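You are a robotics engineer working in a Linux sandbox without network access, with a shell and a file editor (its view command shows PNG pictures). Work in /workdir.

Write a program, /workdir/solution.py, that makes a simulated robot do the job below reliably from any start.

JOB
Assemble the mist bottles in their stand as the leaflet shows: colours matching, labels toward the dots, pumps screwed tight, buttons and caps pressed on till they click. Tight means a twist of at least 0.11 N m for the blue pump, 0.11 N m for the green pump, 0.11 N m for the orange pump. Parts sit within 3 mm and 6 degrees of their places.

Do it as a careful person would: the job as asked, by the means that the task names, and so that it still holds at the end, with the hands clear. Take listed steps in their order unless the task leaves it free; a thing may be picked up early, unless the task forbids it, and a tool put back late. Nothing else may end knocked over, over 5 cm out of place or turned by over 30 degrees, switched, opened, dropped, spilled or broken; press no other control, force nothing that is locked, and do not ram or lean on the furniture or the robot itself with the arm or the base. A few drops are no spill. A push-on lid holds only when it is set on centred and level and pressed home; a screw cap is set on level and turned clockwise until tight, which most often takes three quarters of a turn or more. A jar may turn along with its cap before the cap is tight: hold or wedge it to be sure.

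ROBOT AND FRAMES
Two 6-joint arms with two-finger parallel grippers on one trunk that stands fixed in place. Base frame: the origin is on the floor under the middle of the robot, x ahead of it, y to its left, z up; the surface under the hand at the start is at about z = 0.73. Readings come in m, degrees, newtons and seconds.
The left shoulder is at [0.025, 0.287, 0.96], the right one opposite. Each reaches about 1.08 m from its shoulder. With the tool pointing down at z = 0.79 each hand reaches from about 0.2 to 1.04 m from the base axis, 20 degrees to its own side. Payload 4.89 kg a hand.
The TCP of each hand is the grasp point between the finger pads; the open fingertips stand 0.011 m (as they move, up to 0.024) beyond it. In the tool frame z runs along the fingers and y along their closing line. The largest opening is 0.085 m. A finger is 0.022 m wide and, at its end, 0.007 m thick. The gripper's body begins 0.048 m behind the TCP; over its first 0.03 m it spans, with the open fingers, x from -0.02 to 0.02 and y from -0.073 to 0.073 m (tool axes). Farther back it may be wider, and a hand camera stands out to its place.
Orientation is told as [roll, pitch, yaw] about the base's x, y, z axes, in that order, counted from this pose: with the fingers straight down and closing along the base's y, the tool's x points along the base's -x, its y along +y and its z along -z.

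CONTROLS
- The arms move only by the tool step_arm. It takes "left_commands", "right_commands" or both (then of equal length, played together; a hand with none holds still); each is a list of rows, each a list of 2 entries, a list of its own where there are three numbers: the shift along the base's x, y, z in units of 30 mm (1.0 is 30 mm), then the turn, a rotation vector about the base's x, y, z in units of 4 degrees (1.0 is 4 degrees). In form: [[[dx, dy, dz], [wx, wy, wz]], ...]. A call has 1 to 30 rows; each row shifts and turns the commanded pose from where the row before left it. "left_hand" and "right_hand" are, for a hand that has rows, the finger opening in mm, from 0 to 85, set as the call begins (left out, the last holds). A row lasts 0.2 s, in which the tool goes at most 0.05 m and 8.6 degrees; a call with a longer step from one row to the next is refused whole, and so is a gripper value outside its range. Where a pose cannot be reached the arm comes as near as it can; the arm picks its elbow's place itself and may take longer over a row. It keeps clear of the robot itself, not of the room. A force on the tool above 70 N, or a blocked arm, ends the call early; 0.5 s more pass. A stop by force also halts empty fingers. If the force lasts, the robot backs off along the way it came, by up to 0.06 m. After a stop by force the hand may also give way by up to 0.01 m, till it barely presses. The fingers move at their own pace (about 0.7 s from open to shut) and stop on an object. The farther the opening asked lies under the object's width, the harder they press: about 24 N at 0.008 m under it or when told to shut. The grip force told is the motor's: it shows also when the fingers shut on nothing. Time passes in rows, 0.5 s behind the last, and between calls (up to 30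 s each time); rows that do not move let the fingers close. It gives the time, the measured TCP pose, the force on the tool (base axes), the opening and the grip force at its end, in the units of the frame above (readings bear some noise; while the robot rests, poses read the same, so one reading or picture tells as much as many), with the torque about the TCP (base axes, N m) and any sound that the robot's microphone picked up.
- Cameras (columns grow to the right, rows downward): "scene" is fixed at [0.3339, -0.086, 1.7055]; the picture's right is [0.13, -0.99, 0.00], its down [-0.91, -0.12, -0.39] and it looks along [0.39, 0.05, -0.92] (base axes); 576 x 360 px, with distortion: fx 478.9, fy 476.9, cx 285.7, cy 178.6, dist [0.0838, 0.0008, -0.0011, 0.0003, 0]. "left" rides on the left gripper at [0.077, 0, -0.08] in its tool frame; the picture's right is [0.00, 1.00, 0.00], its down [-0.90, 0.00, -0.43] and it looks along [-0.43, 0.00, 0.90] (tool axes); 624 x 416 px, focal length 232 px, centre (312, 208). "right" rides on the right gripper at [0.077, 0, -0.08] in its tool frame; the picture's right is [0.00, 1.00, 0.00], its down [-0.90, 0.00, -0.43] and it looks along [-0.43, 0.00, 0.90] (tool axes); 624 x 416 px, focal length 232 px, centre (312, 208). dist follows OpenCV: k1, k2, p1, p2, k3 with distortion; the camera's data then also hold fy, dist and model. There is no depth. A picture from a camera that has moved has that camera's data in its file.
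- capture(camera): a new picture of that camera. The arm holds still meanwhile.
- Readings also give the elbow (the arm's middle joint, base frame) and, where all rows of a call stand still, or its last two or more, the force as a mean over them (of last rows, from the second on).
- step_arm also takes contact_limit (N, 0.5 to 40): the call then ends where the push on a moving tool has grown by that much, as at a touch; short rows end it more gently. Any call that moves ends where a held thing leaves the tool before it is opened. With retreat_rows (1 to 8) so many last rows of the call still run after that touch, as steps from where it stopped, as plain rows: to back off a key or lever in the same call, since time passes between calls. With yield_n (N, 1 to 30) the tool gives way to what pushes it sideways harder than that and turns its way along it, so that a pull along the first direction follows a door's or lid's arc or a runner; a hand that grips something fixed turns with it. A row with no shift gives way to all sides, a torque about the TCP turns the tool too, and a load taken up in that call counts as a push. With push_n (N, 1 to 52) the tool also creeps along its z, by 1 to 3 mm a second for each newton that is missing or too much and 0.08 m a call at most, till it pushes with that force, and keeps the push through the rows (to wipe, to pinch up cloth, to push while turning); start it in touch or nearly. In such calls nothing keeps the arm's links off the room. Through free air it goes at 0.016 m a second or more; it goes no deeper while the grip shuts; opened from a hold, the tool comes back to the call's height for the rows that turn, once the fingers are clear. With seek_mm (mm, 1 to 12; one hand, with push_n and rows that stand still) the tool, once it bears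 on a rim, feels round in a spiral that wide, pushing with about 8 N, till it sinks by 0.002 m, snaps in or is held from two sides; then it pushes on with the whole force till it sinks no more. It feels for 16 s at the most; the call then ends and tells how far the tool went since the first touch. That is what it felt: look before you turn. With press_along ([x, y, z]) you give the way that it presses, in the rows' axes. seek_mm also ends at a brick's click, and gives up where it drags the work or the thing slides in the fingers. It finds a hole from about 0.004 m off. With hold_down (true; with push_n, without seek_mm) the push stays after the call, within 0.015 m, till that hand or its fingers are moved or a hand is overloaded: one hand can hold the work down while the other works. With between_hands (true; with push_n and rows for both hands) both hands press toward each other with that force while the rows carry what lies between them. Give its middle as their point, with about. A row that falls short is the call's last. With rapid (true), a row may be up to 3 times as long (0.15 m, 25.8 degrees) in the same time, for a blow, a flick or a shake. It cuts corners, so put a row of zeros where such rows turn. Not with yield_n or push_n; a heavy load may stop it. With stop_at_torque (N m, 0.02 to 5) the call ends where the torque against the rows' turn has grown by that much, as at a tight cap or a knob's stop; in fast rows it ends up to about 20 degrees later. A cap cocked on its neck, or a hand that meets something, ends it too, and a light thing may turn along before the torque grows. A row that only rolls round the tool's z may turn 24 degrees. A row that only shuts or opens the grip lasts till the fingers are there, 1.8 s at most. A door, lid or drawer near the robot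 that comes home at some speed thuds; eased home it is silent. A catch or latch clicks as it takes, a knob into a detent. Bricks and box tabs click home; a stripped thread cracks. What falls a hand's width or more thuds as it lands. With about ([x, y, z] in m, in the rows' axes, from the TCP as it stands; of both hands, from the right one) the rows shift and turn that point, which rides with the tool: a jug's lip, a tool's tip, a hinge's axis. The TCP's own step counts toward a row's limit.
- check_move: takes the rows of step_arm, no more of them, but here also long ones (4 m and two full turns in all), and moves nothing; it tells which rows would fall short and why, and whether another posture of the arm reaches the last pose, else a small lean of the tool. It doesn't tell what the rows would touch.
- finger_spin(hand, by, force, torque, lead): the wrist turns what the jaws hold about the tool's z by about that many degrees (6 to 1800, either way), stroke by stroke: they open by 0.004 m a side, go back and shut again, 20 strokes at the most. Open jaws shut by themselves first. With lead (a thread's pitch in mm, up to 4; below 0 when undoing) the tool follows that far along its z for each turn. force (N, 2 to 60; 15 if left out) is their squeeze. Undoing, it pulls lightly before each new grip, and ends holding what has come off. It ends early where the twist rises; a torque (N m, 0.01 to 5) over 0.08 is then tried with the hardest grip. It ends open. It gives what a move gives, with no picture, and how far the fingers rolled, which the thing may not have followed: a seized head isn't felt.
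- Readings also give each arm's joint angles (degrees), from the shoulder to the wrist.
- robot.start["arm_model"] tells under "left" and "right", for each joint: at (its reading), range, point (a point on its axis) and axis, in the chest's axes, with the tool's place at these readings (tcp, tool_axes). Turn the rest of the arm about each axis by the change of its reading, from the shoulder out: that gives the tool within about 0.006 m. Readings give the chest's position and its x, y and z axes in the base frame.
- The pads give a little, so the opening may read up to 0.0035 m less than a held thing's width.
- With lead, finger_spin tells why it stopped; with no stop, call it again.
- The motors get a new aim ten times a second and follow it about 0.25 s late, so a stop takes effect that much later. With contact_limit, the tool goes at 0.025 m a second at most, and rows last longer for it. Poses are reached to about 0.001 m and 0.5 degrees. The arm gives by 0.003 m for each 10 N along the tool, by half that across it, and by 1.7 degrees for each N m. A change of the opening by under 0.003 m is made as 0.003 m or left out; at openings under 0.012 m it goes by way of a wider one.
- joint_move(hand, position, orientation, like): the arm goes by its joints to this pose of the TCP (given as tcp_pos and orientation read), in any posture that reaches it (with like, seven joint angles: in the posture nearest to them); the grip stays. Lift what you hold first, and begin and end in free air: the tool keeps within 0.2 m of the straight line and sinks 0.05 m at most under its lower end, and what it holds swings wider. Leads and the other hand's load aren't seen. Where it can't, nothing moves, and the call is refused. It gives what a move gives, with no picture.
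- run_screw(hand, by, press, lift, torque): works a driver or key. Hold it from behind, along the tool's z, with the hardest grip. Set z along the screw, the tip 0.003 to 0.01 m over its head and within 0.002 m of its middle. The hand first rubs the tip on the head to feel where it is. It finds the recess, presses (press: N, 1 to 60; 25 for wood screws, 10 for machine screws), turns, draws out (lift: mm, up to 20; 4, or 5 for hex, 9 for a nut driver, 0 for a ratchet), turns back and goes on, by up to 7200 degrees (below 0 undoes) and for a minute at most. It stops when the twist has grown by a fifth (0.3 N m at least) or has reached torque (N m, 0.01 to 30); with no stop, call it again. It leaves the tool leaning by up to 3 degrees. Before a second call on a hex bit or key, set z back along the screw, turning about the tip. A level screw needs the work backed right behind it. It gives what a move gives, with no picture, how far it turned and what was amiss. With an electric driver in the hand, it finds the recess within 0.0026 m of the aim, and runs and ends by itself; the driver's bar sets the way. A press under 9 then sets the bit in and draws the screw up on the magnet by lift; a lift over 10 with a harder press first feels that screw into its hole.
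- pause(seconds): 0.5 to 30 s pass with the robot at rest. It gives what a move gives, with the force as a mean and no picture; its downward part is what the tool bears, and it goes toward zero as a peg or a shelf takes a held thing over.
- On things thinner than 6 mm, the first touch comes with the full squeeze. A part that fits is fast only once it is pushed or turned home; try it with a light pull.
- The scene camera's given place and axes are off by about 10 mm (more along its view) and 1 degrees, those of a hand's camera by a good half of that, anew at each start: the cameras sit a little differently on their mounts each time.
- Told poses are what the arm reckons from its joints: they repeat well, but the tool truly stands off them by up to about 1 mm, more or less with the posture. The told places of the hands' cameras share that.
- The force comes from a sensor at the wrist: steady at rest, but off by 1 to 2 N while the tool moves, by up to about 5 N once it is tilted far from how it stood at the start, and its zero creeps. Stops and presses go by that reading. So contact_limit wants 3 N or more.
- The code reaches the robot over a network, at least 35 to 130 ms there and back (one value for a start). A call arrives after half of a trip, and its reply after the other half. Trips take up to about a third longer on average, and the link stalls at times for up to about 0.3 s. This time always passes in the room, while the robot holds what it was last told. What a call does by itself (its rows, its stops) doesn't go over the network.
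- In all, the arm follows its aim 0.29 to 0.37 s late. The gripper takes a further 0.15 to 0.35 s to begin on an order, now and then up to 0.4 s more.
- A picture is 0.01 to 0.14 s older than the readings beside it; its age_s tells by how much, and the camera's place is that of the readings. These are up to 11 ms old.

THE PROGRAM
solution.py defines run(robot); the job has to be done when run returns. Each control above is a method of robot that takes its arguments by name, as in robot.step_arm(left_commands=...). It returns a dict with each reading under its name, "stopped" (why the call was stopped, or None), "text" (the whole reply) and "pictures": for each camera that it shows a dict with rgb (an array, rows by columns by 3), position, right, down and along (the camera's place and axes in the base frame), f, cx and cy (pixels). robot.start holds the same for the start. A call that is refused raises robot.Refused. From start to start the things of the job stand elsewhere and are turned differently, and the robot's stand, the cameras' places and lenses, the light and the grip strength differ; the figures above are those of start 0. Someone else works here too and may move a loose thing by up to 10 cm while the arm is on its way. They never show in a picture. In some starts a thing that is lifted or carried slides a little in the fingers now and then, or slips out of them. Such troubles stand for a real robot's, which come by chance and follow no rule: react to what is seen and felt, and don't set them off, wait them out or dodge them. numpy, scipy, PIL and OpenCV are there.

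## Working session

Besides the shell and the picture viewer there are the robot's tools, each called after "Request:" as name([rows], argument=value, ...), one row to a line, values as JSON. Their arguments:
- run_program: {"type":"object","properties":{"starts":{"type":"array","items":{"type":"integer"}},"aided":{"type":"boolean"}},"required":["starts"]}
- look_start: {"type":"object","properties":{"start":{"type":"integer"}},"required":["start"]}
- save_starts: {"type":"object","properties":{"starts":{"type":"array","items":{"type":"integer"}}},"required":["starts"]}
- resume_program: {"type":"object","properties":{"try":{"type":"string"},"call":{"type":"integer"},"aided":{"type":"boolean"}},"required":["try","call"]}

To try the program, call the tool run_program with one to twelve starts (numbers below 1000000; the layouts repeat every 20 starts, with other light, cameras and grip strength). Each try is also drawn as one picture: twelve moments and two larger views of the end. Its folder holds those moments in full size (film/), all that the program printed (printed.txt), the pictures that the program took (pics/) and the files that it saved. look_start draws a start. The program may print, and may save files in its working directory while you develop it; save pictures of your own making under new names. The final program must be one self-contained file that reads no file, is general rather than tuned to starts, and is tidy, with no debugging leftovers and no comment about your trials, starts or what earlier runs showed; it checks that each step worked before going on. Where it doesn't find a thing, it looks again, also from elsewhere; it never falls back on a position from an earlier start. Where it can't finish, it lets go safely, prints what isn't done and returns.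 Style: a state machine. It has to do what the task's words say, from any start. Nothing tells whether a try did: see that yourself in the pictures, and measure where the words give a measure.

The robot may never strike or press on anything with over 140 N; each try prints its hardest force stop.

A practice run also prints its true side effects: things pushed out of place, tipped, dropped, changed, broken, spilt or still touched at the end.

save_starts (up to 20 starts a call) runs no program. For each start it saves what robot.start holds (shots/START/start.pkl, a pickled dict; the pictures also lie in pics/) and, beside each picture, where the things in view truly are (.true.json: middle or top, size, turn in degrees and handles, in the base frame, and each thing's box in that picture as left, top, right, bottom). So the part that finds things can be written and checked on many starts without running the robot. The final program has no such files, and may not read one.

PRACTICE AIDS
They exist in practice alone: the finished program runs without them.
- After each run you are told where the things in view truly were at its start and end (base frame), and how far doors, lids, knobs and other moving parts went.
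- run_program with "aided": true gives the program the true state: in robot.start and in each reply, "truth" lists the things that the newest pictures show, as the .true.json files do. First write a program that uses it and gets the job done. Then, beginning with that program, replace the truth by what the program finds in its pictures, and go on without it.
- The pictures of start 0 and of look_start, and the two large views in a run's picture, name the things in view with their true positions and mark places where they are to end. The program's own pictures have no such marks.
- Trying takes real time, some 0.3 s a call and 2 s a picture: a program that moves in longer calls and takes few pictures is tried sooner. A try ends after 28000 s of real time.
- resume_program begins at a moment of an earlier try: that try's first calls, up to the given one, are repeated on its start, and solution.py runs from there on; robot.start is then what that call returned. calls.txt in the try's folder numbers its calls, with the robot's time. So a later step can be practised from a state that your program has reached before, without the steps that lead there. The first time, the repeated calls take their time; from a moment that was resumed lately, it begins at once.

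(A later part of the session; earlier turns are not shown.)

```bash
cd /workdir/dev; cat src/50_vision.py
```

```text
# ------------------------------------------------------------------------------------------ vision

# Twists (shift, turn) along which a fit may move a pose, each as long as the doubt about it.
SLIDE = np.diag([30.0, 30.0, 0.0, 0.0, 0.0, 30.0])
SLIDE_AND_RISE = np.diag([30.0, 30.0, 1.5, 0.0, 0.0, 30.0])
NUDGE = np.diag([1.0, 1.0, 0.5, 0.0, 0.0, 1.0])
ROAM = np.diag([30.0, 30.0, 6.0, 0.0, 0.0, 30.0])
TUMBLE = np.diag([30.0, 30.0, 5.0, 30.0, 30.0, 30.0])
PERCH = np.diag([1.0, 1.0, 6.0, 2.0, 2.0, 2.0])
MOUNT_DOUBT = np.diag([8.0, 8.0, 12.0, 1.0, 1.0, 1.0])

# points: model points; pulls: pixels across the edge for each mm that a point moves;
# offsets: pixels from the point to the edge that was found; weights: how clear that edge is
Edges = namedtuple("Edges", "points pulls offsets weights")


class View:
    """A picture of a hand's camera. Its screens are the boxes of the robot and what it holds."""

    def __init__(self, arm, picture, screens):
        self.arm, self.rgb = arm, picture["rgb"]
        axes = np.c_[picture["right"], picture["down"], picture["along"]]
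        self.told = frame(1000 * np.array(picture["position"]),
                          Rotation.from_matrix(axes).as_matrix())
        self.focal = picture["f"]
        self.centre = np.array([picture["cx"], picture["cy"]]) - 0.5
        self.screens = np.concatenate([self.tool @ finger_boxes(arm.jaw_gap()), screens])
        self.tone = cv2.GaussianBlur(np.sqrt(self.rgb.astype(np.float32)), (0, 0), 0.7)
        self.maps = {}

    def of_load(self, colour):
        """The view for finding a held part, which is not screened and may lie in deep shade."""
        view, level = copy.copy(self), self.tone.max(-1) + 0.1
        shade = ramp(np.median(level) / level, 1.4, 2.2)
        view.screens, view.maps = NO_BOXES, {colour: np.maximum(self.tint(colour), shade)}
        return view

    @property
    def tool(self):
        return frame(self.arm.offset) @ self.told @ inv(CAMERA)

    @property
    def camera(self):
        return frame(self.arm.offset) @ self.told @ self.arm.mount

    @property
    def eye(self):
        return place(self.camera)

    def project(self, points):
        local = carry(inv(self.camera), points)
        return local[..., :2] / np.maximum(local[..., 2:], 1.0) * self.focal + self.centre

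    def rays(self, pixels):
        pixels = np.atleast_2d(pixels)
        local = np.c_[(pixels - self.centre) / self.focal, np.ones(len(pixels))]
        return unit(local) @ self.camera[:3, :3].T

    def on_level(self, pixels, z):
        rays = self.rays(pixels)
        return self.eye + rays * ((z - self.eye[2]) / np.minimum(rays[:, 2], -1e-3))[:, None]

    def sees(self, points, things=NO_BOXES, border=4):
        pixels = self.project(points)
        size = np.array(self.rgb.shape[1::-1])
        seen = ((pixels > border) & (pixels < size - 1 - border)).all(-1)
        seen &= (points - self.eye) @ axis(self.camera) > 20
        boxes = np.concatenate([self.screens, things])
        seen[seen] = ~hidden(self.eye, points[seen], boxes)
        return seen

    def chroma(self):
        """Log ratios of red and of blue to green, both zero on the board."""
        balance = 1.0 if self.arm.board_colour is None else self.arm.board_colour
        rgb = self.tone ** 2 / np.float32(balance) + 4
        return np.log(rgb[..., 0] / rgb[..., 1]), np.log(rgb[..., 2] / rgb[..., 1])

    def tint(self, colour):
        """For each pixel, how far it leans to a part's colour or the board's: 1 is clearly so."""
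        if not self.maps:
            red, blue = self.chroma()
            self.maps = {"blue": (blue - red / 2 - 0.1) / 0.4,
                         "green": (np.minimum(-red, 0.15 - blue) - 0.05) / 0.25,
                         "orange": (red - blue - 0.35) / 0.85,
                         "board": (1.4 - np.abs(red - blue) / 0.25).clip(0, 1)}
        return self.maps[colour]

    def likeness(self, colour):
        return self.tint(colour).clip(0, 1)

    def sample(self, image, pixels):
        grid = np.float32(np.atleast_2d(pixels))
        grid = grid if grid.ndim == 3 else grid[None]
        values = cv2.remap(image, grid, None, cv2.INTER_LINEAR, borderMode=cv2.BORDER_REPLICATE)
        return values.reshape(np.shape(pixels)[:-1] + image.shape[2:])

    def edges(self, points, normals, reach, colour=None):
        """Look for an edge along each normal; with a colour, for one where that colour ends."""
        if not len(points):
            return Edges(points, points, np.zeros(0), np.zeros(0))
        steps = np.arange(-2 * round(reach) - 6, 2 * round(reach) + 7) / 2
        pixels = self.project(points)
        line = pixels[:, None] + steps[:, None] * normals[:, None]
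        tone = self.sample(self.tone, line)
        contrast = length(np.roll(tone, -1, 1) - np.roll(tone, 1, 1))
        peak = (contrast >= np.roll(contrast, 1, 1)) & (contrast >= np.roll(contrast, -1, 1))
        clear = contrast / (contrast + 0.5) * ramp(contrast, 0.1, 0.3)
        if colour:
            tint = self.sample(self.tint(colour), line)
            tint = uniform_filter1d(0.6 * tint.clip(0, 1) + 0.4 * tint.clip(-2, 2), 3, 1)
            clear = clear * ramp(np.roll(tint, 4, 1) - np.roll(tint, -4, 1), 0.05, 0.5)
        merit = peak * clear * np.exp(-0.5 * (steps / reach) ** 2)
        row, best = np.arange(len(points)), 6 + merit[:, 6:-6].argmax(1)
        low, top, high = (contrast[row, best + k] for k in (-1, 0, 1))
        offsets = steps[best] + np.clip(0.25 * (high - low) / (2 * top - low - high + 1e-6), -1, 1)
        pulls = np.stack([((self.project(points + 0.1 * way) - pixels) * normals).sum(1) * 10
                          for way in (X, Y, Z)], 1)
        return Edges(points, pulls, offsets, (peak * clear)[row, best])

    def line_edges(self, points, tangents, reach, things=NO_BOXES, colour=None):
        """Edges along model lines that run anticlockwise, seen from above, round their face."""
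        seen = self.sees(points, things)
        points = points[seen]
        along = unit(self.project(points + tangents[seen]) - self.project(points))
        return self.edges(points, np.c_[-along[:, 1], along[:, 0]], reach, colour)

    def hull(self, points):
        """The outline of a convex solid: its corners, their pixels and the sides' normals."""
        pixels = self.project(points)
        order = cv2.convexHull(np.float32(pixels), returnPoints=False)[:, 0]
        sides = unit(np.roll(pixels[order], -1, 0) - pixels[order])
        return points[order], pixels[order], np.c_[sides[:, 1], -sides[:, 0]]

    def outside(self, points, solid):
        """Whether points show clear of the outline of a convex solid."""
        _, pixels, normals = self.hull(solid)
        return ((self.project(points)[:, None] - pixels) * normals).sum(-1).max(1) > 1.5

    def outline_edges(self, hulls, alike, reach, things, colour):
        """Edges along the outline of some convex solids, but not before others of their colour."""
        found = []
        for hull in hulls:
            points, pixels, normals = self.hull(hull)
            way = np.r_[0, np.cumsum(length(np.roll(pixels, -1, 0) - pixels))]
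            at = np.arange(0.5, way[-1], max(way[-1] / 64, 2.0))
            side = np.searchsorted(way, at) - 1
            share = ((at - way[side]) / np.diff(way)[side])[:, None]
            points = (1 - share) * points[side] + share * np.roll(points, -1, 0)[side]
            keep = self.sees(points, things)
            for other in hulls + alike:
                if other is not hull:
                    keep &= self.outside(points, other)
            found.append(self.edges(points[keep], normals[side][keep], reach, colour))
        return join(found)

    def blobs(self, colour, without=()):
        """Middle pixels and solid angles of the patches of a colour, but for the given solids."""
        mask = np.uint8(self.likeness(colour) > 0.55)
        for points in without:
            pixels = np.int32(np.clip(self.hull(points)[1], -5000, 5000).round())
            cv2.fillConvexPoly(mask, pixels, 0)
            cv2.polylines(mask, [pixels], True, 0, 5)
        middles, areas = np.zeros((0, 2)), []
        for contour in cv2.findContours(mask, cv2.RETR_EXTERNAL, cv2.CHAIN_APPROX_SIMPLE)[0]:
            hull = cv2.convexHull(contour)
            moments = cv2.moments(hull)
            if moments["m00"] > 15:
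                middles = np.r_[middles, [(moments["m10"], moments["m01"])] / np.r_[moments["m00"]]]
                areas.append(moments["m00"] + cv2.arcLength(hull, True) / 2)
        return middles, areas * (self.rays(middles) @ axis(self.camera)) ** 3 / self.focal ** 2


def join(edge_sets):
    return Edges(*map(np.concatenate, zip(*edge_sets)))


def leverage(edges, pivot):
    """Pixels across each edge for a shift by 1 mm and for a turn by 1 degree about the pivot."""
    return np.c_[edges.pulls, np.radians(np.cross(edges.points - pivot, edges.pulls))]


def solve(slopes, edges, reach, moved):
    """The robust least-squares step, in units of doubt, after those already moved."""
    step = np.zeros(len(moved))
    for scale in np.array([0.6, 0.4, 0.25, 0.25]) * reach:
        weights = edges.weights / (1 + ((edges.offsets - slopes @ step) / scale) ** 2) ** 2
        step = np.linalg.solve(slopes.T @ (weights[:, None] * slopes) + np.eye(len(step)),
                               slopes.T @ (weights * edges.offsets) - moved)
    return step


def support(edges):
    """The share of a model's edges that the pictures bear out."""
    slack = np.hypot(0.5, 0.45 * length(edges.pulls))
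    fits = ramp(edges.weights, 0.05, 0.3) * np.exp(-0.5 * (edges.offsets / slack) ** 2)
    return fits.sum() / (len(fits) + 5)


def refine(pose, freedom, measure, reaches):
    """Move a pose until its edges lie on the pictures'. Gives the pose and its support."""
    moved = np.zeros(len(freedom))
    for reach in reaches:
        edges = measure(pose, reach)
        step = solve(leverage(edges, place(pose)) @ freedom.T, edges, reach, moved)
        pose, moved = twisted(pose, step @ freedom), moved + step
    return pose, support(measure(pose, 2))


def rectangle(x, y, half, margin, count):
    """Points and tangents along a level rectangle, anticlockwise, but for its corners."""
    points, tangents = [], []
    for normal in (X, Y, -X, -Y):
        tangent = np.cross(Z, normal)
        along = np.linspace(-1, 1, count) * (np.abs(tangent[:2]) @ half - margin)
        points.append((x, y, 0) + normal * np.r_[half, 0] + along[:, None] * tangent)
        tangents.append(np.tile(tangent, (count, 1)))
    return np.concatenate(points), np.concatenate(tangents)


def stand_edges(view, pose, reach, things=NO_BOXES):
    lines = [rectangle(0, 0, STAND_HALF, 11, 20)]
    for slot in SLOTS:
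        lines.append(rectangle(POCKET_X, slot, np.full(2, POCKET_HALF), 4, 6))
        lines.append((ring(DOT_RADIUS, 0, 16) + (DOT_X, slot, 0), np.cross(Z, ring(1, 0, 16))))
    points, tangents = map(np.concatenate, zip(*lines))
    return view.line_edges(carry(pose, points), tangents @ pose[:3, :3].T, reach, things)


def fit_stand(views, pose, things=NO_BOXES, freedom=SLIDE_AND_RISE, reaches=(6, 4, 3, 2, 2)):
    def measure(pose, reach):
        return join([stand_edges(view, pose, reach, things) for view in views])
    return refine(pose, freedom, measure, reaches)


def check_stand(view, pose, things):
    """Fit a pose that should be right already. Its support is that of the weaker direction."""
    pose = fit_stand([view], pose, things, NUDGE, (2, 2, 2))[0]
    edges = stand_edges(view, pose, 2, things)
    lengthwise = np.abs(edges.pulls @ axis(pose, 0)) > np.abs(edges.pulls @ axis(pose, 1))
    return pose, min(support(Edges(*(field[some] for field in edges)))
                     for some in (lengthwise, ~lengthwise))


def find_stand(view, z, things=NO_BOXES):
    """Try the poses that pairs of dots suggest. Gives the best one and its support."""
    dots = []
    for colour in COLOURS:
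        middles, angles = view.blobs(colour)
        points = view.on_level(middles, z)
        areas = angles * length(points - view.eye) ** 3 / abs(view.eye[2] - z)
        dots.append(points[np.abs(np.log(areas / (np.pi * DOT_RADIUS ** 2)) + 0.3) < 1.0])
    best = None, 0.0
    for first, second in itertools.combinations(dots, 2):
        for a, b, slots in itertools.product(first, second, itertools.permutations(SLOTS, 2)):
            scale = abs(slots[0] - slots[1]) / max(length(a - b), 1.0)
            if abs(scale - 1) < 0.3 and best[1] < 0.75:
                y = unit((a - b) / (slots[0] - slots[1]))
                pose = frame(view.eye + scale * ((a + b) / 2 - view.eye),
                             np.c_[np.cross(y, Z), y, Z]) @ shift(-DOT_X, -np.mean(slots), 0)
                best = max(best, fit_stand([view], pose, things, ROAM), key=lambda fit: fit[1])
    return best


def read_dots(views, stand):
    """For each colour, the slot whose dot has it."""
    def merit(colour, slot):
        points = carry(stand, ring(3, 0, 6) + (DOT_X, slot, 0))
        return sum(view.sample(view.likeness(colour), view.project(points)).mean()
                   for view in views if view.sees(points).all())
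    order = max(itertools.permutations(SLOTS), key=lambda order: sum(map(merit, COLOURS, order)))
    return dict(zip(COLOURS, order))


def seek_stand(view, guess, things=NO_BOXES):
    """Fit the stand by its dots or from ever farther round a guess, till a fit is borne out."""
    best = find_stand(view, guess[2, 3], things)
    for offset in sorted(itertools.product(range(-30, 31, 10), repeat=2), key=np.linalg.norm):
        if best[1] < 0.75:
            fit = fit_stand([view], shift(*offset, 0) @ guess, things, ROAM, (8, 5, 3, 2))
            best = max(fit, best, key=lambda fit: fit[1])
    return best


def calibrate(arm, views, stand):
    """Find the camera's true place on its hand; tell the stand's pose and how many views agree."""
    fits = [(view, *seek_stand(view, stand)) for view in views]
    fits = [fit for fit in fits if fit[2] > 0.55]
    if not fits:
        return stand, 0
    views, apparent, backing = zip(*fits)
    middle = np.median(place(np.array(apparent)), 0)
    stand = frame((*middle[:2], stand[2, 3]), apparent[np.argmax(backing)][:3, :3])
    moved = np.zeros(12)
    for reach in (12, 6, 4, 3, 2, 2):
        found, slopes = [], []
        for view, pose in zip(views, apparent):
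            edges = stand_edges(view, pose, 3)
            way = edges.points - carry(stand @ inv(pose), edges.points)
            found.append(edges._replace(offsets=edges.offsets + (edges.pulls * way).sum(1)))
            to_camera = np.kron(np.eye(2), view.camera[:3, :3])
            slopes.append(np.c_[leverage(edges, place(stand)) @ SLIDE_AND_RISE,
                                -leverage(edges, view.eye) @ to_camera @ MOUNT_DOUBT])
        step = solve(np.concatenate(slopes), join(found), reach, moved)
        moved += step
        stand = twisted(stand, step[:6] @ SLIDE_AND_RISE)
        arm.mount = arm.mount @ twisted(np.eye(4), step[6:] @ MOUNT_DOUBT)
        apparent = [stand] * len(views)
    return stand, sum(support(stand_edges(view, stand, 2)) > 0.55 for view in views)


def find_board(views):
    """Slide the board's front and side edges over a map of where wood gives way to grey."""
    cell, z = 4.0, TABLE_Z + BOARD_THICKNESS
    cells = place(shift(*np.mgrid[200:1100:cell, -700:700:cell], z))
    half_x, half_y = np.int32(np.round(BOARD_HALF / cell))
    merit = np.zeros(cells.shape[:2])
    for view in views:
        red, blue = view.chroma()
        warmth = view.sample(red - blue, view.project(cells))
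        warmth[~view.sees(cells)] = np.nan
        fall_x, fall_y = (np.nan_to_num(np.roll(warmth, 2, k) - np.roll(warmth, -2, k))
                          .clip(-0.3, 0.3) for k in (0, 1))
        front = uniform_filter1d(fall_x, 2 * half_y, 1) * half_y
        side = uniform_filter1d(fall_y, 2 * half_x, 0) * half_x
        merit += np.roll(front, half_x, 0) + np.roll(side, half_y, 1) - np.roll(side, -half_y, 1)
    merit = gaussian_filter(merit, 1.5)
    best = np.unravel_index(merit.argmax(), merit.shape)
    return frame(cells[best]) if merit[best] > 0.05 * (half_x + half_y) else None


def board_colour(view, board):
    points = carry(board, place(shift(*np.mgrid[-140:141:7, -310:311:7], 0)).reshape(-1, 3))
    rgb = view.sample(view.tone, view.project(points[view.sees(points)])) ** 2 + 1
    return np.median(rgb / rgb[:, 1:2], 0)


def fit_board(views, pose, things):
    points, tangents = rectangle(0, 0, BOARD_HALF, 10, 40)

    def outline(view, pose, reach):
        top, along = carry(pose, points), tangents @ pose[:3, :3].T
        side_shows = ((view.eye - top) * np.cross(along, Z)).sum(1, keepdims=True) > 0
        rim = top - side_shows * BOARD_THICKNESS * Z
        return view.line_edges(rim, along, reach, things, "board")

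    return refine(pose, SLIDE, lambda pose, reach: join([outline(view, pose, reach)
                                                         for view in views]), (12, 8, 4, 2, 2))
```

```bash
cd /workdir/dev; cat src/60_parts.py; cat src/90_run.py src/99_dev.py src/99_drop.py; cat res.py build.py
```

```text
# ------------------------------------------------------------------------------- finding the parts

BORNE_OUT, WELL_BORNE_OUT = 0.35, 0.5       # shares of a part's outline


def resting_poses(kind):
    """Ways in which a part can rest on a level surface through the origin."""
    lying = shift(0, 0, kind.radius) @ turn(Y, 90.0)
    standing = shift(0, 0, kind.half_length)
    if kind is PUMP:
        return list(turn(Z, np.arange(0, 360, 45.0)) @ lying)
    if kind is BOTTLE:
        return [*(turn(Z, np.arange(0, 90, 22.5)) @ standing),
                *(turn(Z, np.arange(0, 360, 30.0)) @ lying)]
    return [standing, *(turn(Z, np.arange(0, 180, 30.0)) @ lying)]


class Finder:
    """Finds one part in some views."""

    def __init__(self, world, part, views):
        self.world, self.part, self.kind, self.views = world, part, part.kind, views
        self.things = world.things([part])
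        self.alike = world.same_colour(part)

    def measure(self, pose, reach):
        hulls = [carry(pose, hull) for hull in self.kind.hulls]
        return join([view.outline_edges(hulls, self.alike, reach, self.things, self.part.colour)
                     for view in self.views])

    def fill(self, view, points):
        """How much of the part's colour a view shows at some points; None if it can't tell."""
        seen = view.sees(points, self.things)
        if seen.mean() < 0.7:
            return None
        return view.sample(view.likeness(self.part.colour), view.project(points[seen])).mean()

    def is_gone(self, pose):
        """Whether the newest view that shows a pose's place finds it empty."""
        points = carry(pose, self.kind.hulls[0] * 0.8)
        fills = [self.fill(view, points) for view in self.views
                 if length(view.eye - place(pose)) < 400]
        fills = [fill for fill in fills if fill is not None]
        return bool(fills) and fills[-1] < 0.25

    def ground(self, points):
        """The height of what a part would rest on at each point."""
        heights = self.world.height(points)
        for top in (self.world.board @ RACK[0], self.world.stand @ STAND):
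            local = carry(inv(top), points)
            over = (np.abs(local[:, :2]) < 1).all(1) & (local[:, 2] > 1)
            heights[over] = top[2, 3] + top[2, 2]
        return heights

    def hints(self):
        """Places that patches of the right colour and size point to, with the views that agree."""
        world, kind = self.world, self.kind
        levels = world.board[2, 3] + np.array([-BOARD_THICKNESS, 0, STAND_HEIGHT, 88])
        heights = {kind.radius, kind.half_length + 2}
        blobs = [view.blobs(self.part.colour, self.alike) for view in self.views]
        points = [np.zeros((0, 3))]
        for view, (middles, _) in zip(self.views, blobs):
            for level, height in itertools.product(levels, heights) if len(middles) else ():
                found = view.on_level(middles, level + height)
                points.append(found[np.abs(self.ground(found) - level) < 3])
        points = np.concatenate(points)
        local = carry(inv(world.board @ TABLE), points)
        points = points[(np.abs(local[:, :2]) < 1).all(1)]
        agree = np.zeros((len(points), len(self.views)))
        for index, (view, (middles, angles)) in enumerate(zip(self.views, blobs)):
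            if not len(points):
                break
            away = length(points - view.eye)[:, None]
            miss = length(unit(points - view.eye)[:, None] - view.rays(middles)) * away
            areas = angles * away ** 2
            size = np.maximum(np.log(kind.areas[0] / areas), np.log(areas / kind.areas[1]))
            match = np.exp(-(miss / (0.6 * kind.radius + 1)) ** 2 - (size.clip(0) / 0.5) ** 2)
            seen = view.sees(points, self.things) & (away[:, 0] < 550)
            agree[:, index] = seen * match.max(1, initial=0)
            likeness = cv2.dilate(view.likeness(self.part.colour), np.ones((7, 7)))
            empty = view.sample(likeness, view.project(points)) < 0.3
            agree[seen & empty & (agree[:, index] < 0.1), :index] *= 0.3
        hints = []
        for best in np.argsort(-agree.sum(1)):
            if agree[best].max() > 0.3 and all(length(points[best] - point) > 2 * kind.radius
                                               for point, _ in hints):
                views = [view for view, vote in zip(self.views, agree[best]) if vote > 0.15]
                hints.append((points[best], views))
        return hints[:3]

    def reaches(self, point):
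        size = self.views[0].focal * self.kind.radius / min(length(view.eye - point)
                                                           for view in self.views)
        return np.maximum(np.array([0.7, 0.5, 0.3, 0.15, 0]) * size, 2)

    def settle(self, pose, freedom, reaches):
        """Refine a pose. It has no support if it ends up inside something."""
        pose, backing = refine(pose, freedom, self.measure, reaches)
        loose = [part for part in self.world.parts if not part.mounted]
        gap = clearance(pose @ self.kind.boxes[None, :1], self.world.things(loose))[0]
        return pose, backing * (gap > -8)

    def fit_at(self, point, freedom=SLIDE):
        """The resting pose near a point that the views bear out best, and its support."""
        floor = shift(point[0], point[1], self.ground(point[None])[0])
        starts = [floor @ pose for pose in resting_poses(self.kind)]
        if self.kind is PUMP and floor[2, 3] > self.world.board[2, 3] + STAND_HEIGHT + 10:
            starts = [floor @ shift(0, 0, PUMP.half_length)]
        starts = [pose for pose in starts if pose[2, 3] > point[2] - 18] or starts
        reaches = self.reaches(point)
        fits = [self.settle(pose, SLIDE, reaches[:3]) for pose in starts]
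        fits.sort(key=lambda fit: -fit[1])
        fits = [self.settle(pose, freedom, reaches[2:]) for pose, _ in fits[:3]]
        seat = self.world.seat(self.part)
        if length(place(seat) - point) < 25:
            fits += [refine(shift(0, 0, rise) @ seat, PERCH, self.measure, reaches[2:])
                     for rise in (0, 4, 8, 12)]
        return max(fits, key=lambda fit: fit[1])

    def fit_leaning(self, point):
        """Like fit_at, for a part that may lean on something."""
        starts = frame(point) @ turn(Z, np.arange(0, 360, 45.0)) @ turn(Y, 55.0)
        if self.kind in (BOTTLE, PUMP):
            starts = [*starts, *(starts @ turn(Y, 60.0))]
        reaches = self.reaches(point)
        fits = [self.settle(pose, TUMBLE, np.repeat(reaches[:3], 2)) for pose in starts]
        return self.settle(max(fits, key=lambda fit: fit[1])[0], TUMBLE, reaches[2:])

    def fit(self, point, freedom=SLIDE):
        """The best pose near a point, at rest or else leaning, and its support."""
        pose, backing = self.fit_at(point, freedom)
        if 0.1 < backing < WELL_BORNE_OUT and len(self.views) > 1 and not self.part.laid:
            leaning, more = self.fit_leaning(point)
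            if more > backing + 0.15:
                return leaning, more
        return pose, backing

    def follow(self, pose, rise=0.0):
        """Fit a pose that is nearly known. Gives it and its support, or None if it is hidden."""
        turns = self.kind.square or 5 < slant(pose) < 175
        if len(self.measure(pose, 2).weights) < 16:
            return pose, None
        return refine(pose, np.diag([3, 3, rise, 0, 0, 5 * turns]), self.measure, (5, 3, 2, 2))

    def slide(self, pose, down):
        """How far a held part has clearly slid along a way from the pose that it should have."""
        closing = axis(self.views[0].tool, 1)
        freedom = np.zeros((4, 6))
        freedom[:3, :3] = 1.5 * down, 0.5 * np.cross(down, closing), 0.5 * closing
        freedom[3, 3:] = closing
        fits = [refine(frame(way * down) @ pose, freedom, self.measure, (4, 2))
                for way in range(-9, 22, 3)]
        fits = [(backing, place(found - pose) @ down) for found, backing in fits]
        unmoved = max([backing for backing, way in fits if abs(way) < 2.2], default=0.0)
        backing, way = max(fits)
        dev_note("load", unmoved, backing, way)
        return way if backing > max(unmoved + 0.1, 0.25) else 0.0

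    def inspect(self):
        """Whether the part is seen to sit right on the stand, and its pose if it is there."""
        seat = self.part.pose
        pose, backing = self.follow(seat, rise=6.0)
        dev_note("inspect", self.part.name, place(pose - seat), backing)
        if backing is not None and backing < BORNE_OUT:
            return False, None
        labelled = self.kind is not BOTTLE or self.label_mark(self.views[0], pose) > -0.2
        return labelled and pose[2, 3] - seat[2, 3] < 2.5, pose

    def search(self):
        """The merit and the pose of the best fit in all the views; no pose if there is none."""
        best, hints = (0.0, None), self.hints()
        for fit, (point, views) in itertools.product((Finder.fit_at, Finder.fit_leaning), hints):
            leaning = fit is Finder.fit_leaning
            if leaning and (best[0] > 0.5 or len(views) < 2):
                continue
            nearest = sorted(views, key=lambda view: length(view.eye - point))[:3]
            pose, backing = fit(Finder(self.world, self.part, nearest), point)
            raised = self.ground(point[None])[0] > self.world.board[2, 3] + 10
            usual = raised == (self.kind is PUMP) and not leaning
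            merit = backing - 0.3 / len(views) + 0.15 * usual
            if merit > max(best[0], 0.35) and not self.is_gone(pose):
                best = merit, pose
        return best

    def face_colours(self, view, face, spots):
        """How squarely a view shows a face, and the colours at spots on it and which are seen."""
        spots = carry(face, spots)
        return (ramp(axis(face) @ unit(view.eye - place(face)), 0.15, 0.4),
                view.sample(view.tone, view.project(spots)) ** 2 + 2, view.sees(spots, self.things))

    def label_mark(self, view, pose):
        """How clearly a view shows a bottle's label where a pose has it (1), or none there (-1)."""
        spots = shift(*np.meshgrid(np.add.outer(LABEL_SPAN, (-4, 4)), np.arange(-10, 11)), 0)
        face = pose @ turn(Y, -90.0) @ shift(0, 0, BOTTLE.radius)
        weight, rgb, seen = self.face_colours(view, face, place(spots))
        levels = np.log(rgb.min(-1))
        steps = [(levels[:, inside] - levels[:, outside])[seen[:, inside] & seen[:, outside]]
                 for inside, outside in ((1, 0), (2, 3))]
        clear = [ramp(np.median(step), 0.12, 0.42) if len(step) > 10 else 0.5 for step in steps]
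        return weight * (2 * np.mean(clear) - 1)

    def hole_mark(self, view, pose):
        """The same for a button's or a cap's hole: no disc near its place is free of edges."""
        spokes = np.stack([ring(self.kind.bore - less, 0, 48) for less in np.linspace(0, 2, 9)], 1)
        discs = spokes + np.r_[[ORIGIN], ring(1, 0, 8)][:, None, None]
        face = pose @ turn(Y, 180.0) @ shift(0, 0, self.kind.half_length)
        weight, rgb, seen = self.face_colours(view, face, np.concatenate(discs))
        seen = seen.reshape(discs.shape[:3]).all((0, 2))
        levels = uniform_filter1d(np.log(rgb.sum(-1)).reshape(discs.shape[:3]), 5, 1, mode="wrap")
        steps = np.abs(levels[:, seen, 4:] - levels[:, seen, :-4]).max(-1)
        clear = ramp(np.median(steps, 1).min(), 0.055, 0.135) if seen.mean() > 0.5 else 0.5
        return weight * (2 * clear - 1)

    def neck_mark(self, view, pose):
        """The same for the narrow end of a bottle or a pump."""
        body, neck = (carry(pose, hull) for hull in self.kind.hulls)
        spots = (neck + neck.mean(0)) / 2
        clear = view.outside(spots, body) & view.sees(spots, self.things)
        likeness = view.sample(view.likeness(self.part.colour), view.project(spots))
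        return np.mean(clear * (2 * likeness - 1))

    def orient(self, pose):
        """Turn a pose so that the label, the hole or the neck is where the views show it.

        Gives the pose, how sure that is, and the directions from which a look would tell more.
        """
        flips = turn(Y, np.array([0.0, 180.0]))
        if self.kind.bore:
            mark, facings = self.hole_mark, -axis(pose @ flips)
        elif slant(pose) > 20:
            mark, facings = self.neck_mark, np.cross(Z, axis(pose @ flips))
        elif self.kind is BOTTLE:
            flips = turn(Z, np.arange(0, 360, 90.0))
            mark, facings = self.label_mark, -axis(pose @ flips, 0)
        else:
            return pose, np.inf, np.zeros((0, 3))
        marks = np.zeros((len(self.views), len(flips)))
        for row, view in zip(marks, self.views):
            apparent = refine(pose, NUDGE, Finder(self.world, self.part, [view]).measure, (3, 2))[0]
            row[:] = [mark(view, apparent @ flip) for flip in flips]
        votes = marks.sum(0) + 0.2 * (np.arange(len(flips)) == 0)
        best, second = np.argsort(-votes)[:2]
        unseen = (np.abs(marks).sum(0) < 0.5) & (facings[:, 2] > -0.5)
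        return pose @ flips[best], (marks[:, best] - marks[:, second]).sum(), facings[unseen]




def run(robot):
    job, state = Job(robot), State.FIND_BOARD
    while state:
        try:
            state = getattr(job, state.name.lower())()
        except Exception as setback:
            print(f"{state.name}: {setback}")
            state = job.after_setback(state)


MAX_SETBACKS = 20


def run(robot):
    job, state = dev_start(robot)
    while state:
        dev_state(job, state)
        try:
            state = getattr(job, state.name.lower())()
        except Exception as setback:
            if not isinstance(setback, Setback):
                import traceback; print(traceback.format_exc()[-600:]); job.setbacks += 3
            print(f"[{job.robot.n}] {state.name}: {setback}")
            dev_note("SETBACK", str(setback))
            state = job.after_setback(state)
        if state and (DEV.get('stop') and DEV['stop'](job, state) or job.robot.t > 2000):
            dev_state(job, state)
            break
    print('t=%.0f real=%.0f cpu=%.0f calls=%d' % (job.robot.t, _tm.time() - _T0, _tm.process_time(), job.robot.n))

_step = Arm.step
DROP = {}


def _dropping_step(arm, tools, **options):
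    part = arm.load
    if part is not None and part.name in DROP and length(place(tools[-1]) - place(arm.aim)) > 20:
        if DROP[part.name] > 0:
            DROP[part.name] -= 1
        else:
            del DROP[part.name]
            if len(tools) < 5:
                tools = arm.path(arm.aim, tools[-1], 15.0, 8.0)
            k = DEV['rng'].integers(1, max(2, min(len(tools) - 2, 7)))
            _step(arm, tools[:k], **options)
            w = arm.jaw_gap()
            dev_note('DROPPING', part.name, place(arm.aim))
            _step(arm, tools[k:k + 3], **{arm.name + '_hand': w + 8})
            _step(arm, arm.aim[None], **{arm.name + '_hand': w - 8})
            return 'stopped: the held thing left the tool'
    return _step(arm, tools, **options)


Arm.step = _dropping_step
_ds = dev_start


def dev_start(robot):
    rng = DEV['rng'] = np.random.default_rng(int(abs(sum(robot.start['right_tcp_pos']) * 1e5)))
    DROP[rng.choice(COLOURS) + ' bottle'] = int(rng.random() < 0.75)
    DROP[rng.choice(COLOURS) + ' pump'] = int(rng.random() < 0.6)
    print(DROP)
    DEV['stop'] = lambda job, state: state is State.LOOK and job.part.kind is BUTTON and not job.aside
    return _ds(robot)



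MAX_SETBACKS = 20


def run(robot):
    job, state = dev_start(robot)
    while state:
        dev_state(job, state)
        try:
            state = getattr(job, state.name.lower())()
        except Exception as setback:
            if not isinstance(setback, Setback):
                import traceback; print(traceback.format_exc()[-600:]); job.setbacks += 3
            print(f"[{job.robot.n}] {state.name}: {setback}")
            dev_note("SETBACK", str(setback))
            state = job.after_setback(state)
        if state and (DEV.get('stop') and DEV['stop'](job, state) or job.robot.t > 2000):
            dev_state(job, state)
            break
    print('t=%.0f real=%.0f cpu=%.0f calls=%d' % (job.robot.t, _tm.time() - _T0, _tm.process_time(), job.robot.n))
# res.py RUN CALL [mode] [STATE]: build solution.py that resumes from the state snapshot at that call
from off import *
import base64,subprocess
log=load(sys.argv[1]);n=int(sys.argv[2]);mode=sys.argv[3] if len(sys.argv)>3 else 'dev'
s=[s for s in log[1] if s[2]==n][-1];snap=s[3];snap['job']['views']=snap['job']['views'][-1:]
import os; exec(os.environ.get('EDIT',''))
pics={v[1]:(None,None,{'pictures':log[0][v[1]][2]['pictures']}) for v in snap['job']['views']+snap['job']['close_views'] if v[1] and v[1]<len(log[0])}
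subprocess.run([sys.executable,'build.py',mode])
state=sys.argv[4] if len(sys.argv)>4 else s[1]
open('/workdir/solution.py','a').write('\nDEV["resume"]=%r\n'%base64.b64encode(pickle.dumps((snap,pics,state))))
print(state,n)
open('/workdir/solution.py','a').write(os.environ.get('TAIL',''))
import sys,glob,re
# build.py final | dev | <experiment file>
mode=sys.argv[1]
src=''.join(open(f).read() for f in sorted(glob.glob('/workdir/dev/src/[1-8]*.py')))
if mode=='final':
    src=''.join(l for l in src.splitlines(True) if not re.match(r'\s*dev_(note|aim)\(',l))
    src=src.rstrip('\n')+'\n\n\n'+open('/workdir/dev/src/90_run.py').read().lstrip('\n')
    assert 'dev_' not in src
    for i,l in enumerate(src.splitlines(),1):
        if len(l)>100: print('long',i,len(l),l.strip()[:70])
else: src+=open('/workdir/dev/tail.py').read()+open(f'/workdir/dev/src/99_{mode}.py').read()
open(sys.argv[2] if len(sys.argv)>2 else '/workdir/solution.py','w').write(src)
print(len(src.splitlines()),'lines')
```

```bash
cd /workdir/dev; cat src/70_planning.py
```

```text
# ---------------------------------------------------------------------------------------- planning

ROUTE_MARGIN, THING_MARGIN, FLOOR_MARGIN = 10.0, 2.5, 0.8
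APPROACH = 45.0     # straight way of the fingers to a grasp and back
HOVER = 12.0        # room under a part that waits over its place
PLAY = 10.0         # by which the jaws open wider than a part
TIGHT_PLAY = 6.0    # the same where there is little room
BRACING_OPENING = 20.0
DEPTHS = (1.5, 3.0, 4.5, 7.0, 9.5)
# Heights and setbacks toward the robot at which a route may cross over.
CROSSINGS = ((0, 0), (840, 0), (870, 0), (900, 0), (940, 0), (990, 0), (900, 70), (870, -30),
             (960, 100), (960, -50), (1030, 60), (1080, 150))
VIEW_TURNS = np.array([tool_pose(ORIGIN, yaw, pitch, roll) for yaw in range(-180, 180, 30)
                       for pitch in (-45, -25, -5, 15, 30) for roll in (-28, 0, 28)])
VIEW_SPOTS = unit(np.array([(0, -0.12, 1), (0, -0.45, 1), (-0.5, -0.15, 1), (0.5, -0.15, 1)]))

# hold: the part's pose in the tool frame; width: between the pads; opening: of the jaws on their
# way in; draw: straight way back with the part; direct: whether it goes to its seat, or is first
# set down for a better grasp
Plan = namedtuple("Plan", "hold width opening draw direct")


class Planner:
    """Chooses routes, viewpoints and grasps for one arm that keep clear of all that is known."""

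    def __init__(self, world, arm, other, failures=0):
        """After failures it makes do with less room, and may brush a loose button or cap aside."""
        self.world, self.arm, self.other = world, arm, other
        self.play = TIGHT_PLAY if failures else PLAY
        self.brush = np.clip(2.0 * failures - 1, 0, 12)
        self.margin, self.grain = (THING_MARGIN, 15.0) if failures < 2 else (0.1, 7.5)

    def other_arm(self):
        return self.other.body(self.other.aim[None], extra=self.other.load_boxes())[0]

    def obstacles(self):
        return np.concatenate([self.world.floor(), self.world.things(), self.other_arm()])

    def is_free(self, tools, opening, margin):
        bodies = self.arm.body(tools, opening, self.arm.load_boxes())
        hazards = np.concatenate([self.obstacles(), self.world.unknown_space()])
        return clearance(bodies, hazards, margin + 1) > margin

    def route(self, goal, opening, margin=ROUTE_MARGIN):
        """Stops that lead to the goal as low as the margin allows, or None."""
        arm, start, hazards = self.arm, self.arm.aim, (self.obstacles(), self.world.unknown_space())
        for level, back in CROSSINGS:
            stops = [start]
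            for end in (start, goal):
                if level > end[2, 3] + 2 or back:
                    stops.append(shift(-back, 0, max(level - end[2, 3], 0)) @ end)
            stops.append(goal)
            tools = np.concatenate([start[None]] + [arm.path(a, b, 12.0, 4.0)
                                                    for a, b in zip(stops, stops[1:])])
            if not arm.reaches(tools[3:]).all():
                continue
            way = np.cumsum(np.r_[0, length(np.diff(place(tools), axis=0))
                                  + 2 * angle_between(tools[1:], tools[:-1])])
            bodies = arm.body(tools, opening, arm.load_boxes())
            gaps = np.array([clearance(bodies, boxes, margin + 5) for boxes in hazards])
            # The way may begin and end closer to things, as long as it leads away from them.
            needed = np.minimum(gaps[:, :1] + 0.08 * way, gaps[:, -1:] + 0.08 * (way[-1] - way)) - 2
            if (gaps >= np.minimum(needed, margin)).all():
                return stops[1:]
        return None

    def viewpoints(self, points, distances, cost, opening, without=()):
        """Tool poses from which the points can be seen, the best first.

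        cost rates the directions from the points to the camera.
        """
        arm, target = self.arm, points.mean(0)
        spots = carry(CAMERA, np.concatenate([VIEW_SPOTS * away for away in distances]))
        rotations = np.repeat(VIEW_TURNS[:, :3, :3], len(spots), 0)
        tools = frame(target - carry(VIEW_TURNS, spots).reshape(-1, 3), rotations)
        tools = tools[arm.reaches(tools)]
        eyes = place(tools @ CAMERA)
        costs = (cost(unit(eyes - target)) + length(eyes - target) / distances[0]
                 + 0.3 * (1 - (unit(target - eyes) * axis(tools @ CAMERA)).sum(1))
                 + np.abs(arm.spin(tools) - arm.spin(arm.aim)) / 600
                 + angle_between(tools, arm.aim) / 600)
        order = np.argsort(costs)[:700]
        tools, eyes, costs = tools[order], eyes[order], costs[order]
        free = self.is_free(tools, opening, 12.0)
        tools, eyes, costs = tools[free], eyes[free], costs[free]
        things = np.concatenate([self.world.things(without), self.other_arm()])
        covered = hidden(eyes[:, None], points, things)
        covered |= hidden(place(CAMERA), carry(inv(tools), points),
                          np.concatenate([finger_boxes(opening), arm.load_boxes()]))
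        covered = covered.mean(1)
        return [tools[k] for k in np.argsort(costs + 3 * covered) if covered[k] < 0.6]

    def room(self, tools, ways, opening, without, base=NO_BOXES, extra=NO_BOXES):
        """The least gap to things when each tool pose is shifted by each of the ways.

        It is negative where the arm can't reach, or where the hand would touch the floor or the
        base, to which it may come closer than to other things.
        """
        arm = self.arm
        light = [part for part in self.world.parts if part.kind.bore and not part.mounted]
        things = np.concatenate([self.world.things([*without, *light]), self.other_arm()])
        things = things[~np.isclose(things[:, None], base).all((2, 3)).any(1)]
        light = self.world.part_boxes([part for part in self.world.parts
                                       if part in without or part not in light])
        under = np.concatenate([self.world.floor(), base])
        gaps = np.where(clearance(arm.body(tools, opening), under, 2.0) < FLOOR_MARGIN, -1.0, 15.0)
        for way in ways:
            moved = frame(way) @ tools
            gaps[~arm.reaches(moved)] = -1.0
            live = gaps > 0
            bodies = arm.body(moved[live], opening, extra)
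            gaps[live] = np.min([gaps[live], clearance(bodies, things, 15.0),
                                 clearance(bodies, light, 15.0) + self.brush], 0)
        return gaps

    def seat_tool(self, part, hold, width):
        """The best tool pose for seating a part that is held so, and its cost; or None."""
        kind, world = part.kind, self.world
        spins = turn(Z, np.arange(0, 360, 360 if kind.square else 15))
        tools = world.seat(part) @ spins @ inv(hold)
        ways = [Z * rise for rise in np.linspace(0, kind.entry + HOVER, 6)]
        column = world.column(part)
        gaps = self.room(tools, ways, width + PLAY, [part], column)
        ledges = column[length(axis(column, 0)) > kind.radius]
        gaps[clearance(tools[:, None] @ finger_boxes(width), ledges, 2.0) < FLOOR_MARGIN] = -1.0
        costs = (axis(tools, 0) @ axis(world.stand, 0) + np.abs(self.arm.spin(tools)) / 200
                 + 0.2 * (8 - gaps).clip(0))
        best = np.argmin(np.where(gaps > THING_MARGIN, costs, np.inf))
        return (tools[best], costs[best]) if gaps[best] > THING_MARGIN else None

    def free_spots(self, part):
        """Places on the board with room to work, the best first, and their costs.

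        The more trouble a part has given, the farther they are from where it was.
        """
        world = self.world
        spots = place(world.board @ shift(*np.mgrid[-120:121:20, -280:281:20], 0)).reshape(-1, 3)
        room = clearance(frame(spots)[:, None] @ box(1, 1, (0, 120)), world.things([part]), 80.0)
        away = length((spots - part.last_place)[:, :2])
        costs = (away / 300 + 3 * (away < 15 * part.attempts) - room / 12
                 + (length(spots - self.arm.shoulder) - 680).clip(0) / 50)
        chosen = []
        for k in np.argsort(costs):
            if len(chosen) < 16 and (length(spots[chosen] - spots[k]) > 35).all():
                chosen.append(k)
        return spots[chosen], costs[chosen]

    def can_go_on(self, part, rests):
        """For poses in which a part might be left, whether the hand could then stand it up."""
        fingers = -unit(axis(rests) + 1.01 * Z)
        closing = unit(np.cross(Z, axis(rests) + 0.01 * axis(rests, 0)))
        closing = unit(np.cross(fingers, np.cross(closing, fingers)))
        tools = frame(place(rests) + part.kind.grip[0] * axis(rests) - 27 * fingers,
                      np.stack([np.cross(closing, fingers), closing, fingers], -1))
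        ways, opening = [ORIGIN, -fingers * APPROACH], 2 * part.kind.radius + PLAY
        return np.any([self.room(tools @ turn(Z, spin), ways, opening, [part]) > 8
                       for spin in (0.0, 180.0)], 0)

    def rest_tool(self, part, hold, width, pitch):
        """The best tool pose for setting a part down with the tool so tilted, and its cost."""
        spots, costs = self.free_spots(part)
        attitude = tool_pose(ORIGIN, 0.0, pitch)
        rest = attitude @ hold
        foot = np.r_[place(rest)[:2], carry(rest, part.kind.points)[:, 2].min()]
        turned = turn(Z, np.arange(0, 360, 30)) @ frame(-foot) @ attitude
        tools = (frame(spots)[:, None] @ turned).reshape(-1, 4, 4)
        ways = [ORIGIN, Z * HOVER * 2, -axis(tools) * APPROACH]
        gaps = self.room(tools, ways, width + PLAY, [part], extra=hold @ part.kind.boxes)
        costs = (np.repeat(costs - costs[0], len(turned)) + np.abs(self.arm.spin(tools)) / 200
                 + 0.3 * (15 - gaps))
        tools, costs = tools[gaps > 6], costs[gaps > 6]
        if not len(tools):
            return None
        costs += 5 * ~self.can_go_on(part, tools @ hold)
        return tools[costs.argmin()], costs.min()

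    def grasps(self, part, across):
        """Tool poses that take a part across its axis or by its ends, their costs, the width."""
        kind, pose = part.kind, part.pose
        if across:
            lying = 5 < slant(pose) < 175 and not kind.square
            first = unit(np.cross(Z, axis(pose))) if lying else axis(pose, 0)
            angles = np.arange(0, 360, 90 if kind.square else self.grain)
            closing = turn(axis(pose), angles)[:, :3, :3] @ first
        else:
            closing = np.array([axis(pose), -axis(pose)])
        closing = closing[np.abs(closing[:, 2]) < 0.52]
        # Flat ends need not be taken over their middle.
        width, short = (2 * kind.radius, 0) if across else (2 * kind.half_length, kind.radius - 3)
        down = unit(closing * closing[:, 2:] - Z)
        steepest = frame(ORIGIN, np.stack([np.cross(closing, down), closing, down], -1))
        along, deepest = kind.grip
        way, tilt, along, aside, depth = np.array(list(itertools.product(
            range(len(closing)), np.arange(-60, 61, self.grain / 2), {along, 0.6 * along},
            (0, -2.5, 2.5, -5, 5), [d for d in DEPTHS if d <= deepest]))).reshape(-1, 5).T
        tools = (frame(place(pose) + along[:, None] * axis(pose)) @ steepest[np.int32(way)]
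                 @ turn(Y, tilt) @ shift(aside, 0, depth - short - fingertip(width)))
        costs = (np.abs(tilt) / 40 + 3 * np.abs(tools[:, 2, 1]) + 0.15 * np.abs(aside)
                 - 2.5 * np.log(np.minimum(depth, 11 - np.abs(aside)))
                 + np.abs(self.arm.spin(tools)) / 250
                 + (along if slant(pose) > 45 else -along) / 20)
        innermost = carry(inv(tools) @ pose, kind.points)[..., 2].min(1)
        closed = clearance(tools[:, None] @ finger_boxes(width), self.world.floor(), 2.0)
        keep = self.arm.reaches(tools) & (innermost > -26) & (closed >= FLOOR_MARGIN)
        return tools[keep], costs[keep], width

    @staticmethod
    def endings(part, holds, width):
        """What may follow some grasps, the most useful first: seat the part, stand it up, lay it
        down, stand it on its head. Yields costs, and the tool's tilts for setting it down."""
        bend = np.degrees(np.arctan2(holds[:, 0, 2], -holds[:, 2, 2]))
        if abs(holds[0, 1, 2]) > 0.5:
            yield np.zeros((1, len(holds))), np.zeros((1, len(holds)))
            return
        # A pump can be seated at a slant of the tool, if it is sure to have lain level.
        limit = 50 if part.kind is PUMP and part.laid else 1
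        yield np.where(np.abs(bend) < limit, np.abs(bend) / 20, np.inf)[None], None
        # A button is too short for a full quarter turn near the floor, but it rights itself.
        slack = np.array([0.0, 12.0, 24.0] if part.kind is BUTTON else [0.0])[:, None]
        hand = corners(np.concatenate([finger_boxes(width + PLAY), HOUSING]))
        for goal in {BOTTLE: (0, 90), PUMP: (90,)}.get(part.kind, (0, 90, 180)):
            pitch = bend - np.where(bend < 0, -1, 1) * (goal + slack)
            up = tool_pose(ORIGIN, 0.0, pitch)[..., 2, :3, None]
            gaps = (hand @ up).min((2, 3)) - (carry(holds, part.kind.points) @ up).min((2, 3))
            possible = (np.abs(pitch) <= 62) & (gaps >= FLOOR_MARGIN)
            yield np.where(possible, np.abs(pitch) / 40 + slack / 12, np.inf), pitch

    def plan(self, part, aside=False):
        """The best way to take a part and to go on with it, or None."""
        for across in (True, False) if part.kind.bore else (True,):
            tools, costs, width = self.grasps(part, across)
            holds = inv(tools) @ part.pose
            for extra, pitches in self.endings(part, holds, width) if len(tools) else ():
                if pitches is not None or not aside:
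                    plan = self.best_plan(part, tools, width, costs + extra, pitches)
                    if plan:
                        return plan
        return None

    def best_plan(self, part, tools, width, costs, pitches):
        draw = PUMP.entry if part.kind is PUMP and slant(part.pose) <= 20 else APPROACH
        useful = np.isfinite(costs).any(0)
        ways = [-axis(tools[useful]) * back for back in np.linspace(0, draw, 4)]
        gaps = np.full(len(tools), -1.0)
        opening = width + self.play
        gaps[useful] = self.room(tools[useful], ways, opening, [part], self.world.beneath(part))
        costs = np.where(gaps > self.margin, costs + 0.4 * (10 - gaps).clip(0), np.inf)
        plans, ends = [], {}
        for flat in np.argsort(costs, None)[:np.isfinite(costs).sum()]:
            option, k = np.unravel_index(flat, costs.shape)
            hold = inv(tools[k]) @ part.pose
            key = (option, *hold[:3, (0 if part.kind.square else 2):].round(1).ravel())
            if key not in ends:
                ends[key] = (self.seat_tool(part, hold, width) if pitches is None
                             else self.rest_tool(part, hold, width, pitches[option, k]))
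            if ends[key]:
                plan = Plan(hold, width, opening, draw, pitches is None)
                plans.append((costs[option, k] + ends[key][1], plan))
            if len(plans) == 4 or len(ends) > 40:
                break
        return min(plans, key=lambda plan: plan[0])[1] if plans else None

    def resting_place(self, part, hold, width):
        """The most useful pose in which a part that is held so can be set down, or None."""
        for costs, pitches in self.endings(part, hold[None], width):
            for option in np.nonzero(np.isfinite(costs[:, 0]))[0] if pitches is not None else ():
                end = self.rest_tool(part, hold, width, pitches[option, 0])
                if end:
                    return end[0] @ hold
        return None

    def bracing_tools(self):
        """Tool poses, the best first, in which the fingertips press on the stand's front strip."""
        world, other = self.world, self.other
        x, y, yaw, pitch, spin = np.array(list(itertools.product(
            (-32, -28), np.arange(-77.5, 78, 15.5), (-40, -20, 0, 20, 40), (-55, -45, -35),
            (0, 180)))).T
        tools = world.stand @ tool_pose(np.c_[x, y, 0 * x], yaw, pitch) @ turn(Z, spin)
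        tools = tools @ shift(np.where(spin, 11, -11), 0, -fingertip(BRACING_OPENING))
        stand = world.stand @ STAND[None]
        gaps = self.room(frame(2 * Z) @ tools, [ORIGIN, 25 * Z, 25 * Z - axis(tools) * APPROACH],
                         BRACING_OPENING, [], stand)
        swept = other.body(other.aim @ turn(Z, np.arange(0, 360, 30.0)), FULL_OPENING)[:, :-4]
        apart = clearance(self.arm.body(tools, BRACING_OPENING), swept.reshape(-1, 4, 4))
        overhang = 17 * np.abs(np.sin(np.radians(yaw))) - x - STAND_HALF[0]
        costs = (np.abs(self.arm.spin(tools)) / 200 + np.abs(yaw) / 60 + np.abs(y) / 60
                 + 0.3 * (8 - gaps).clip(0) + 0.05 * (40 - apart))
        keep = (gaps > THING_MARGIN) & (apart > 12) & (overhang < -2)
        return tools[keep][np.argsort(costs[keep])]
```

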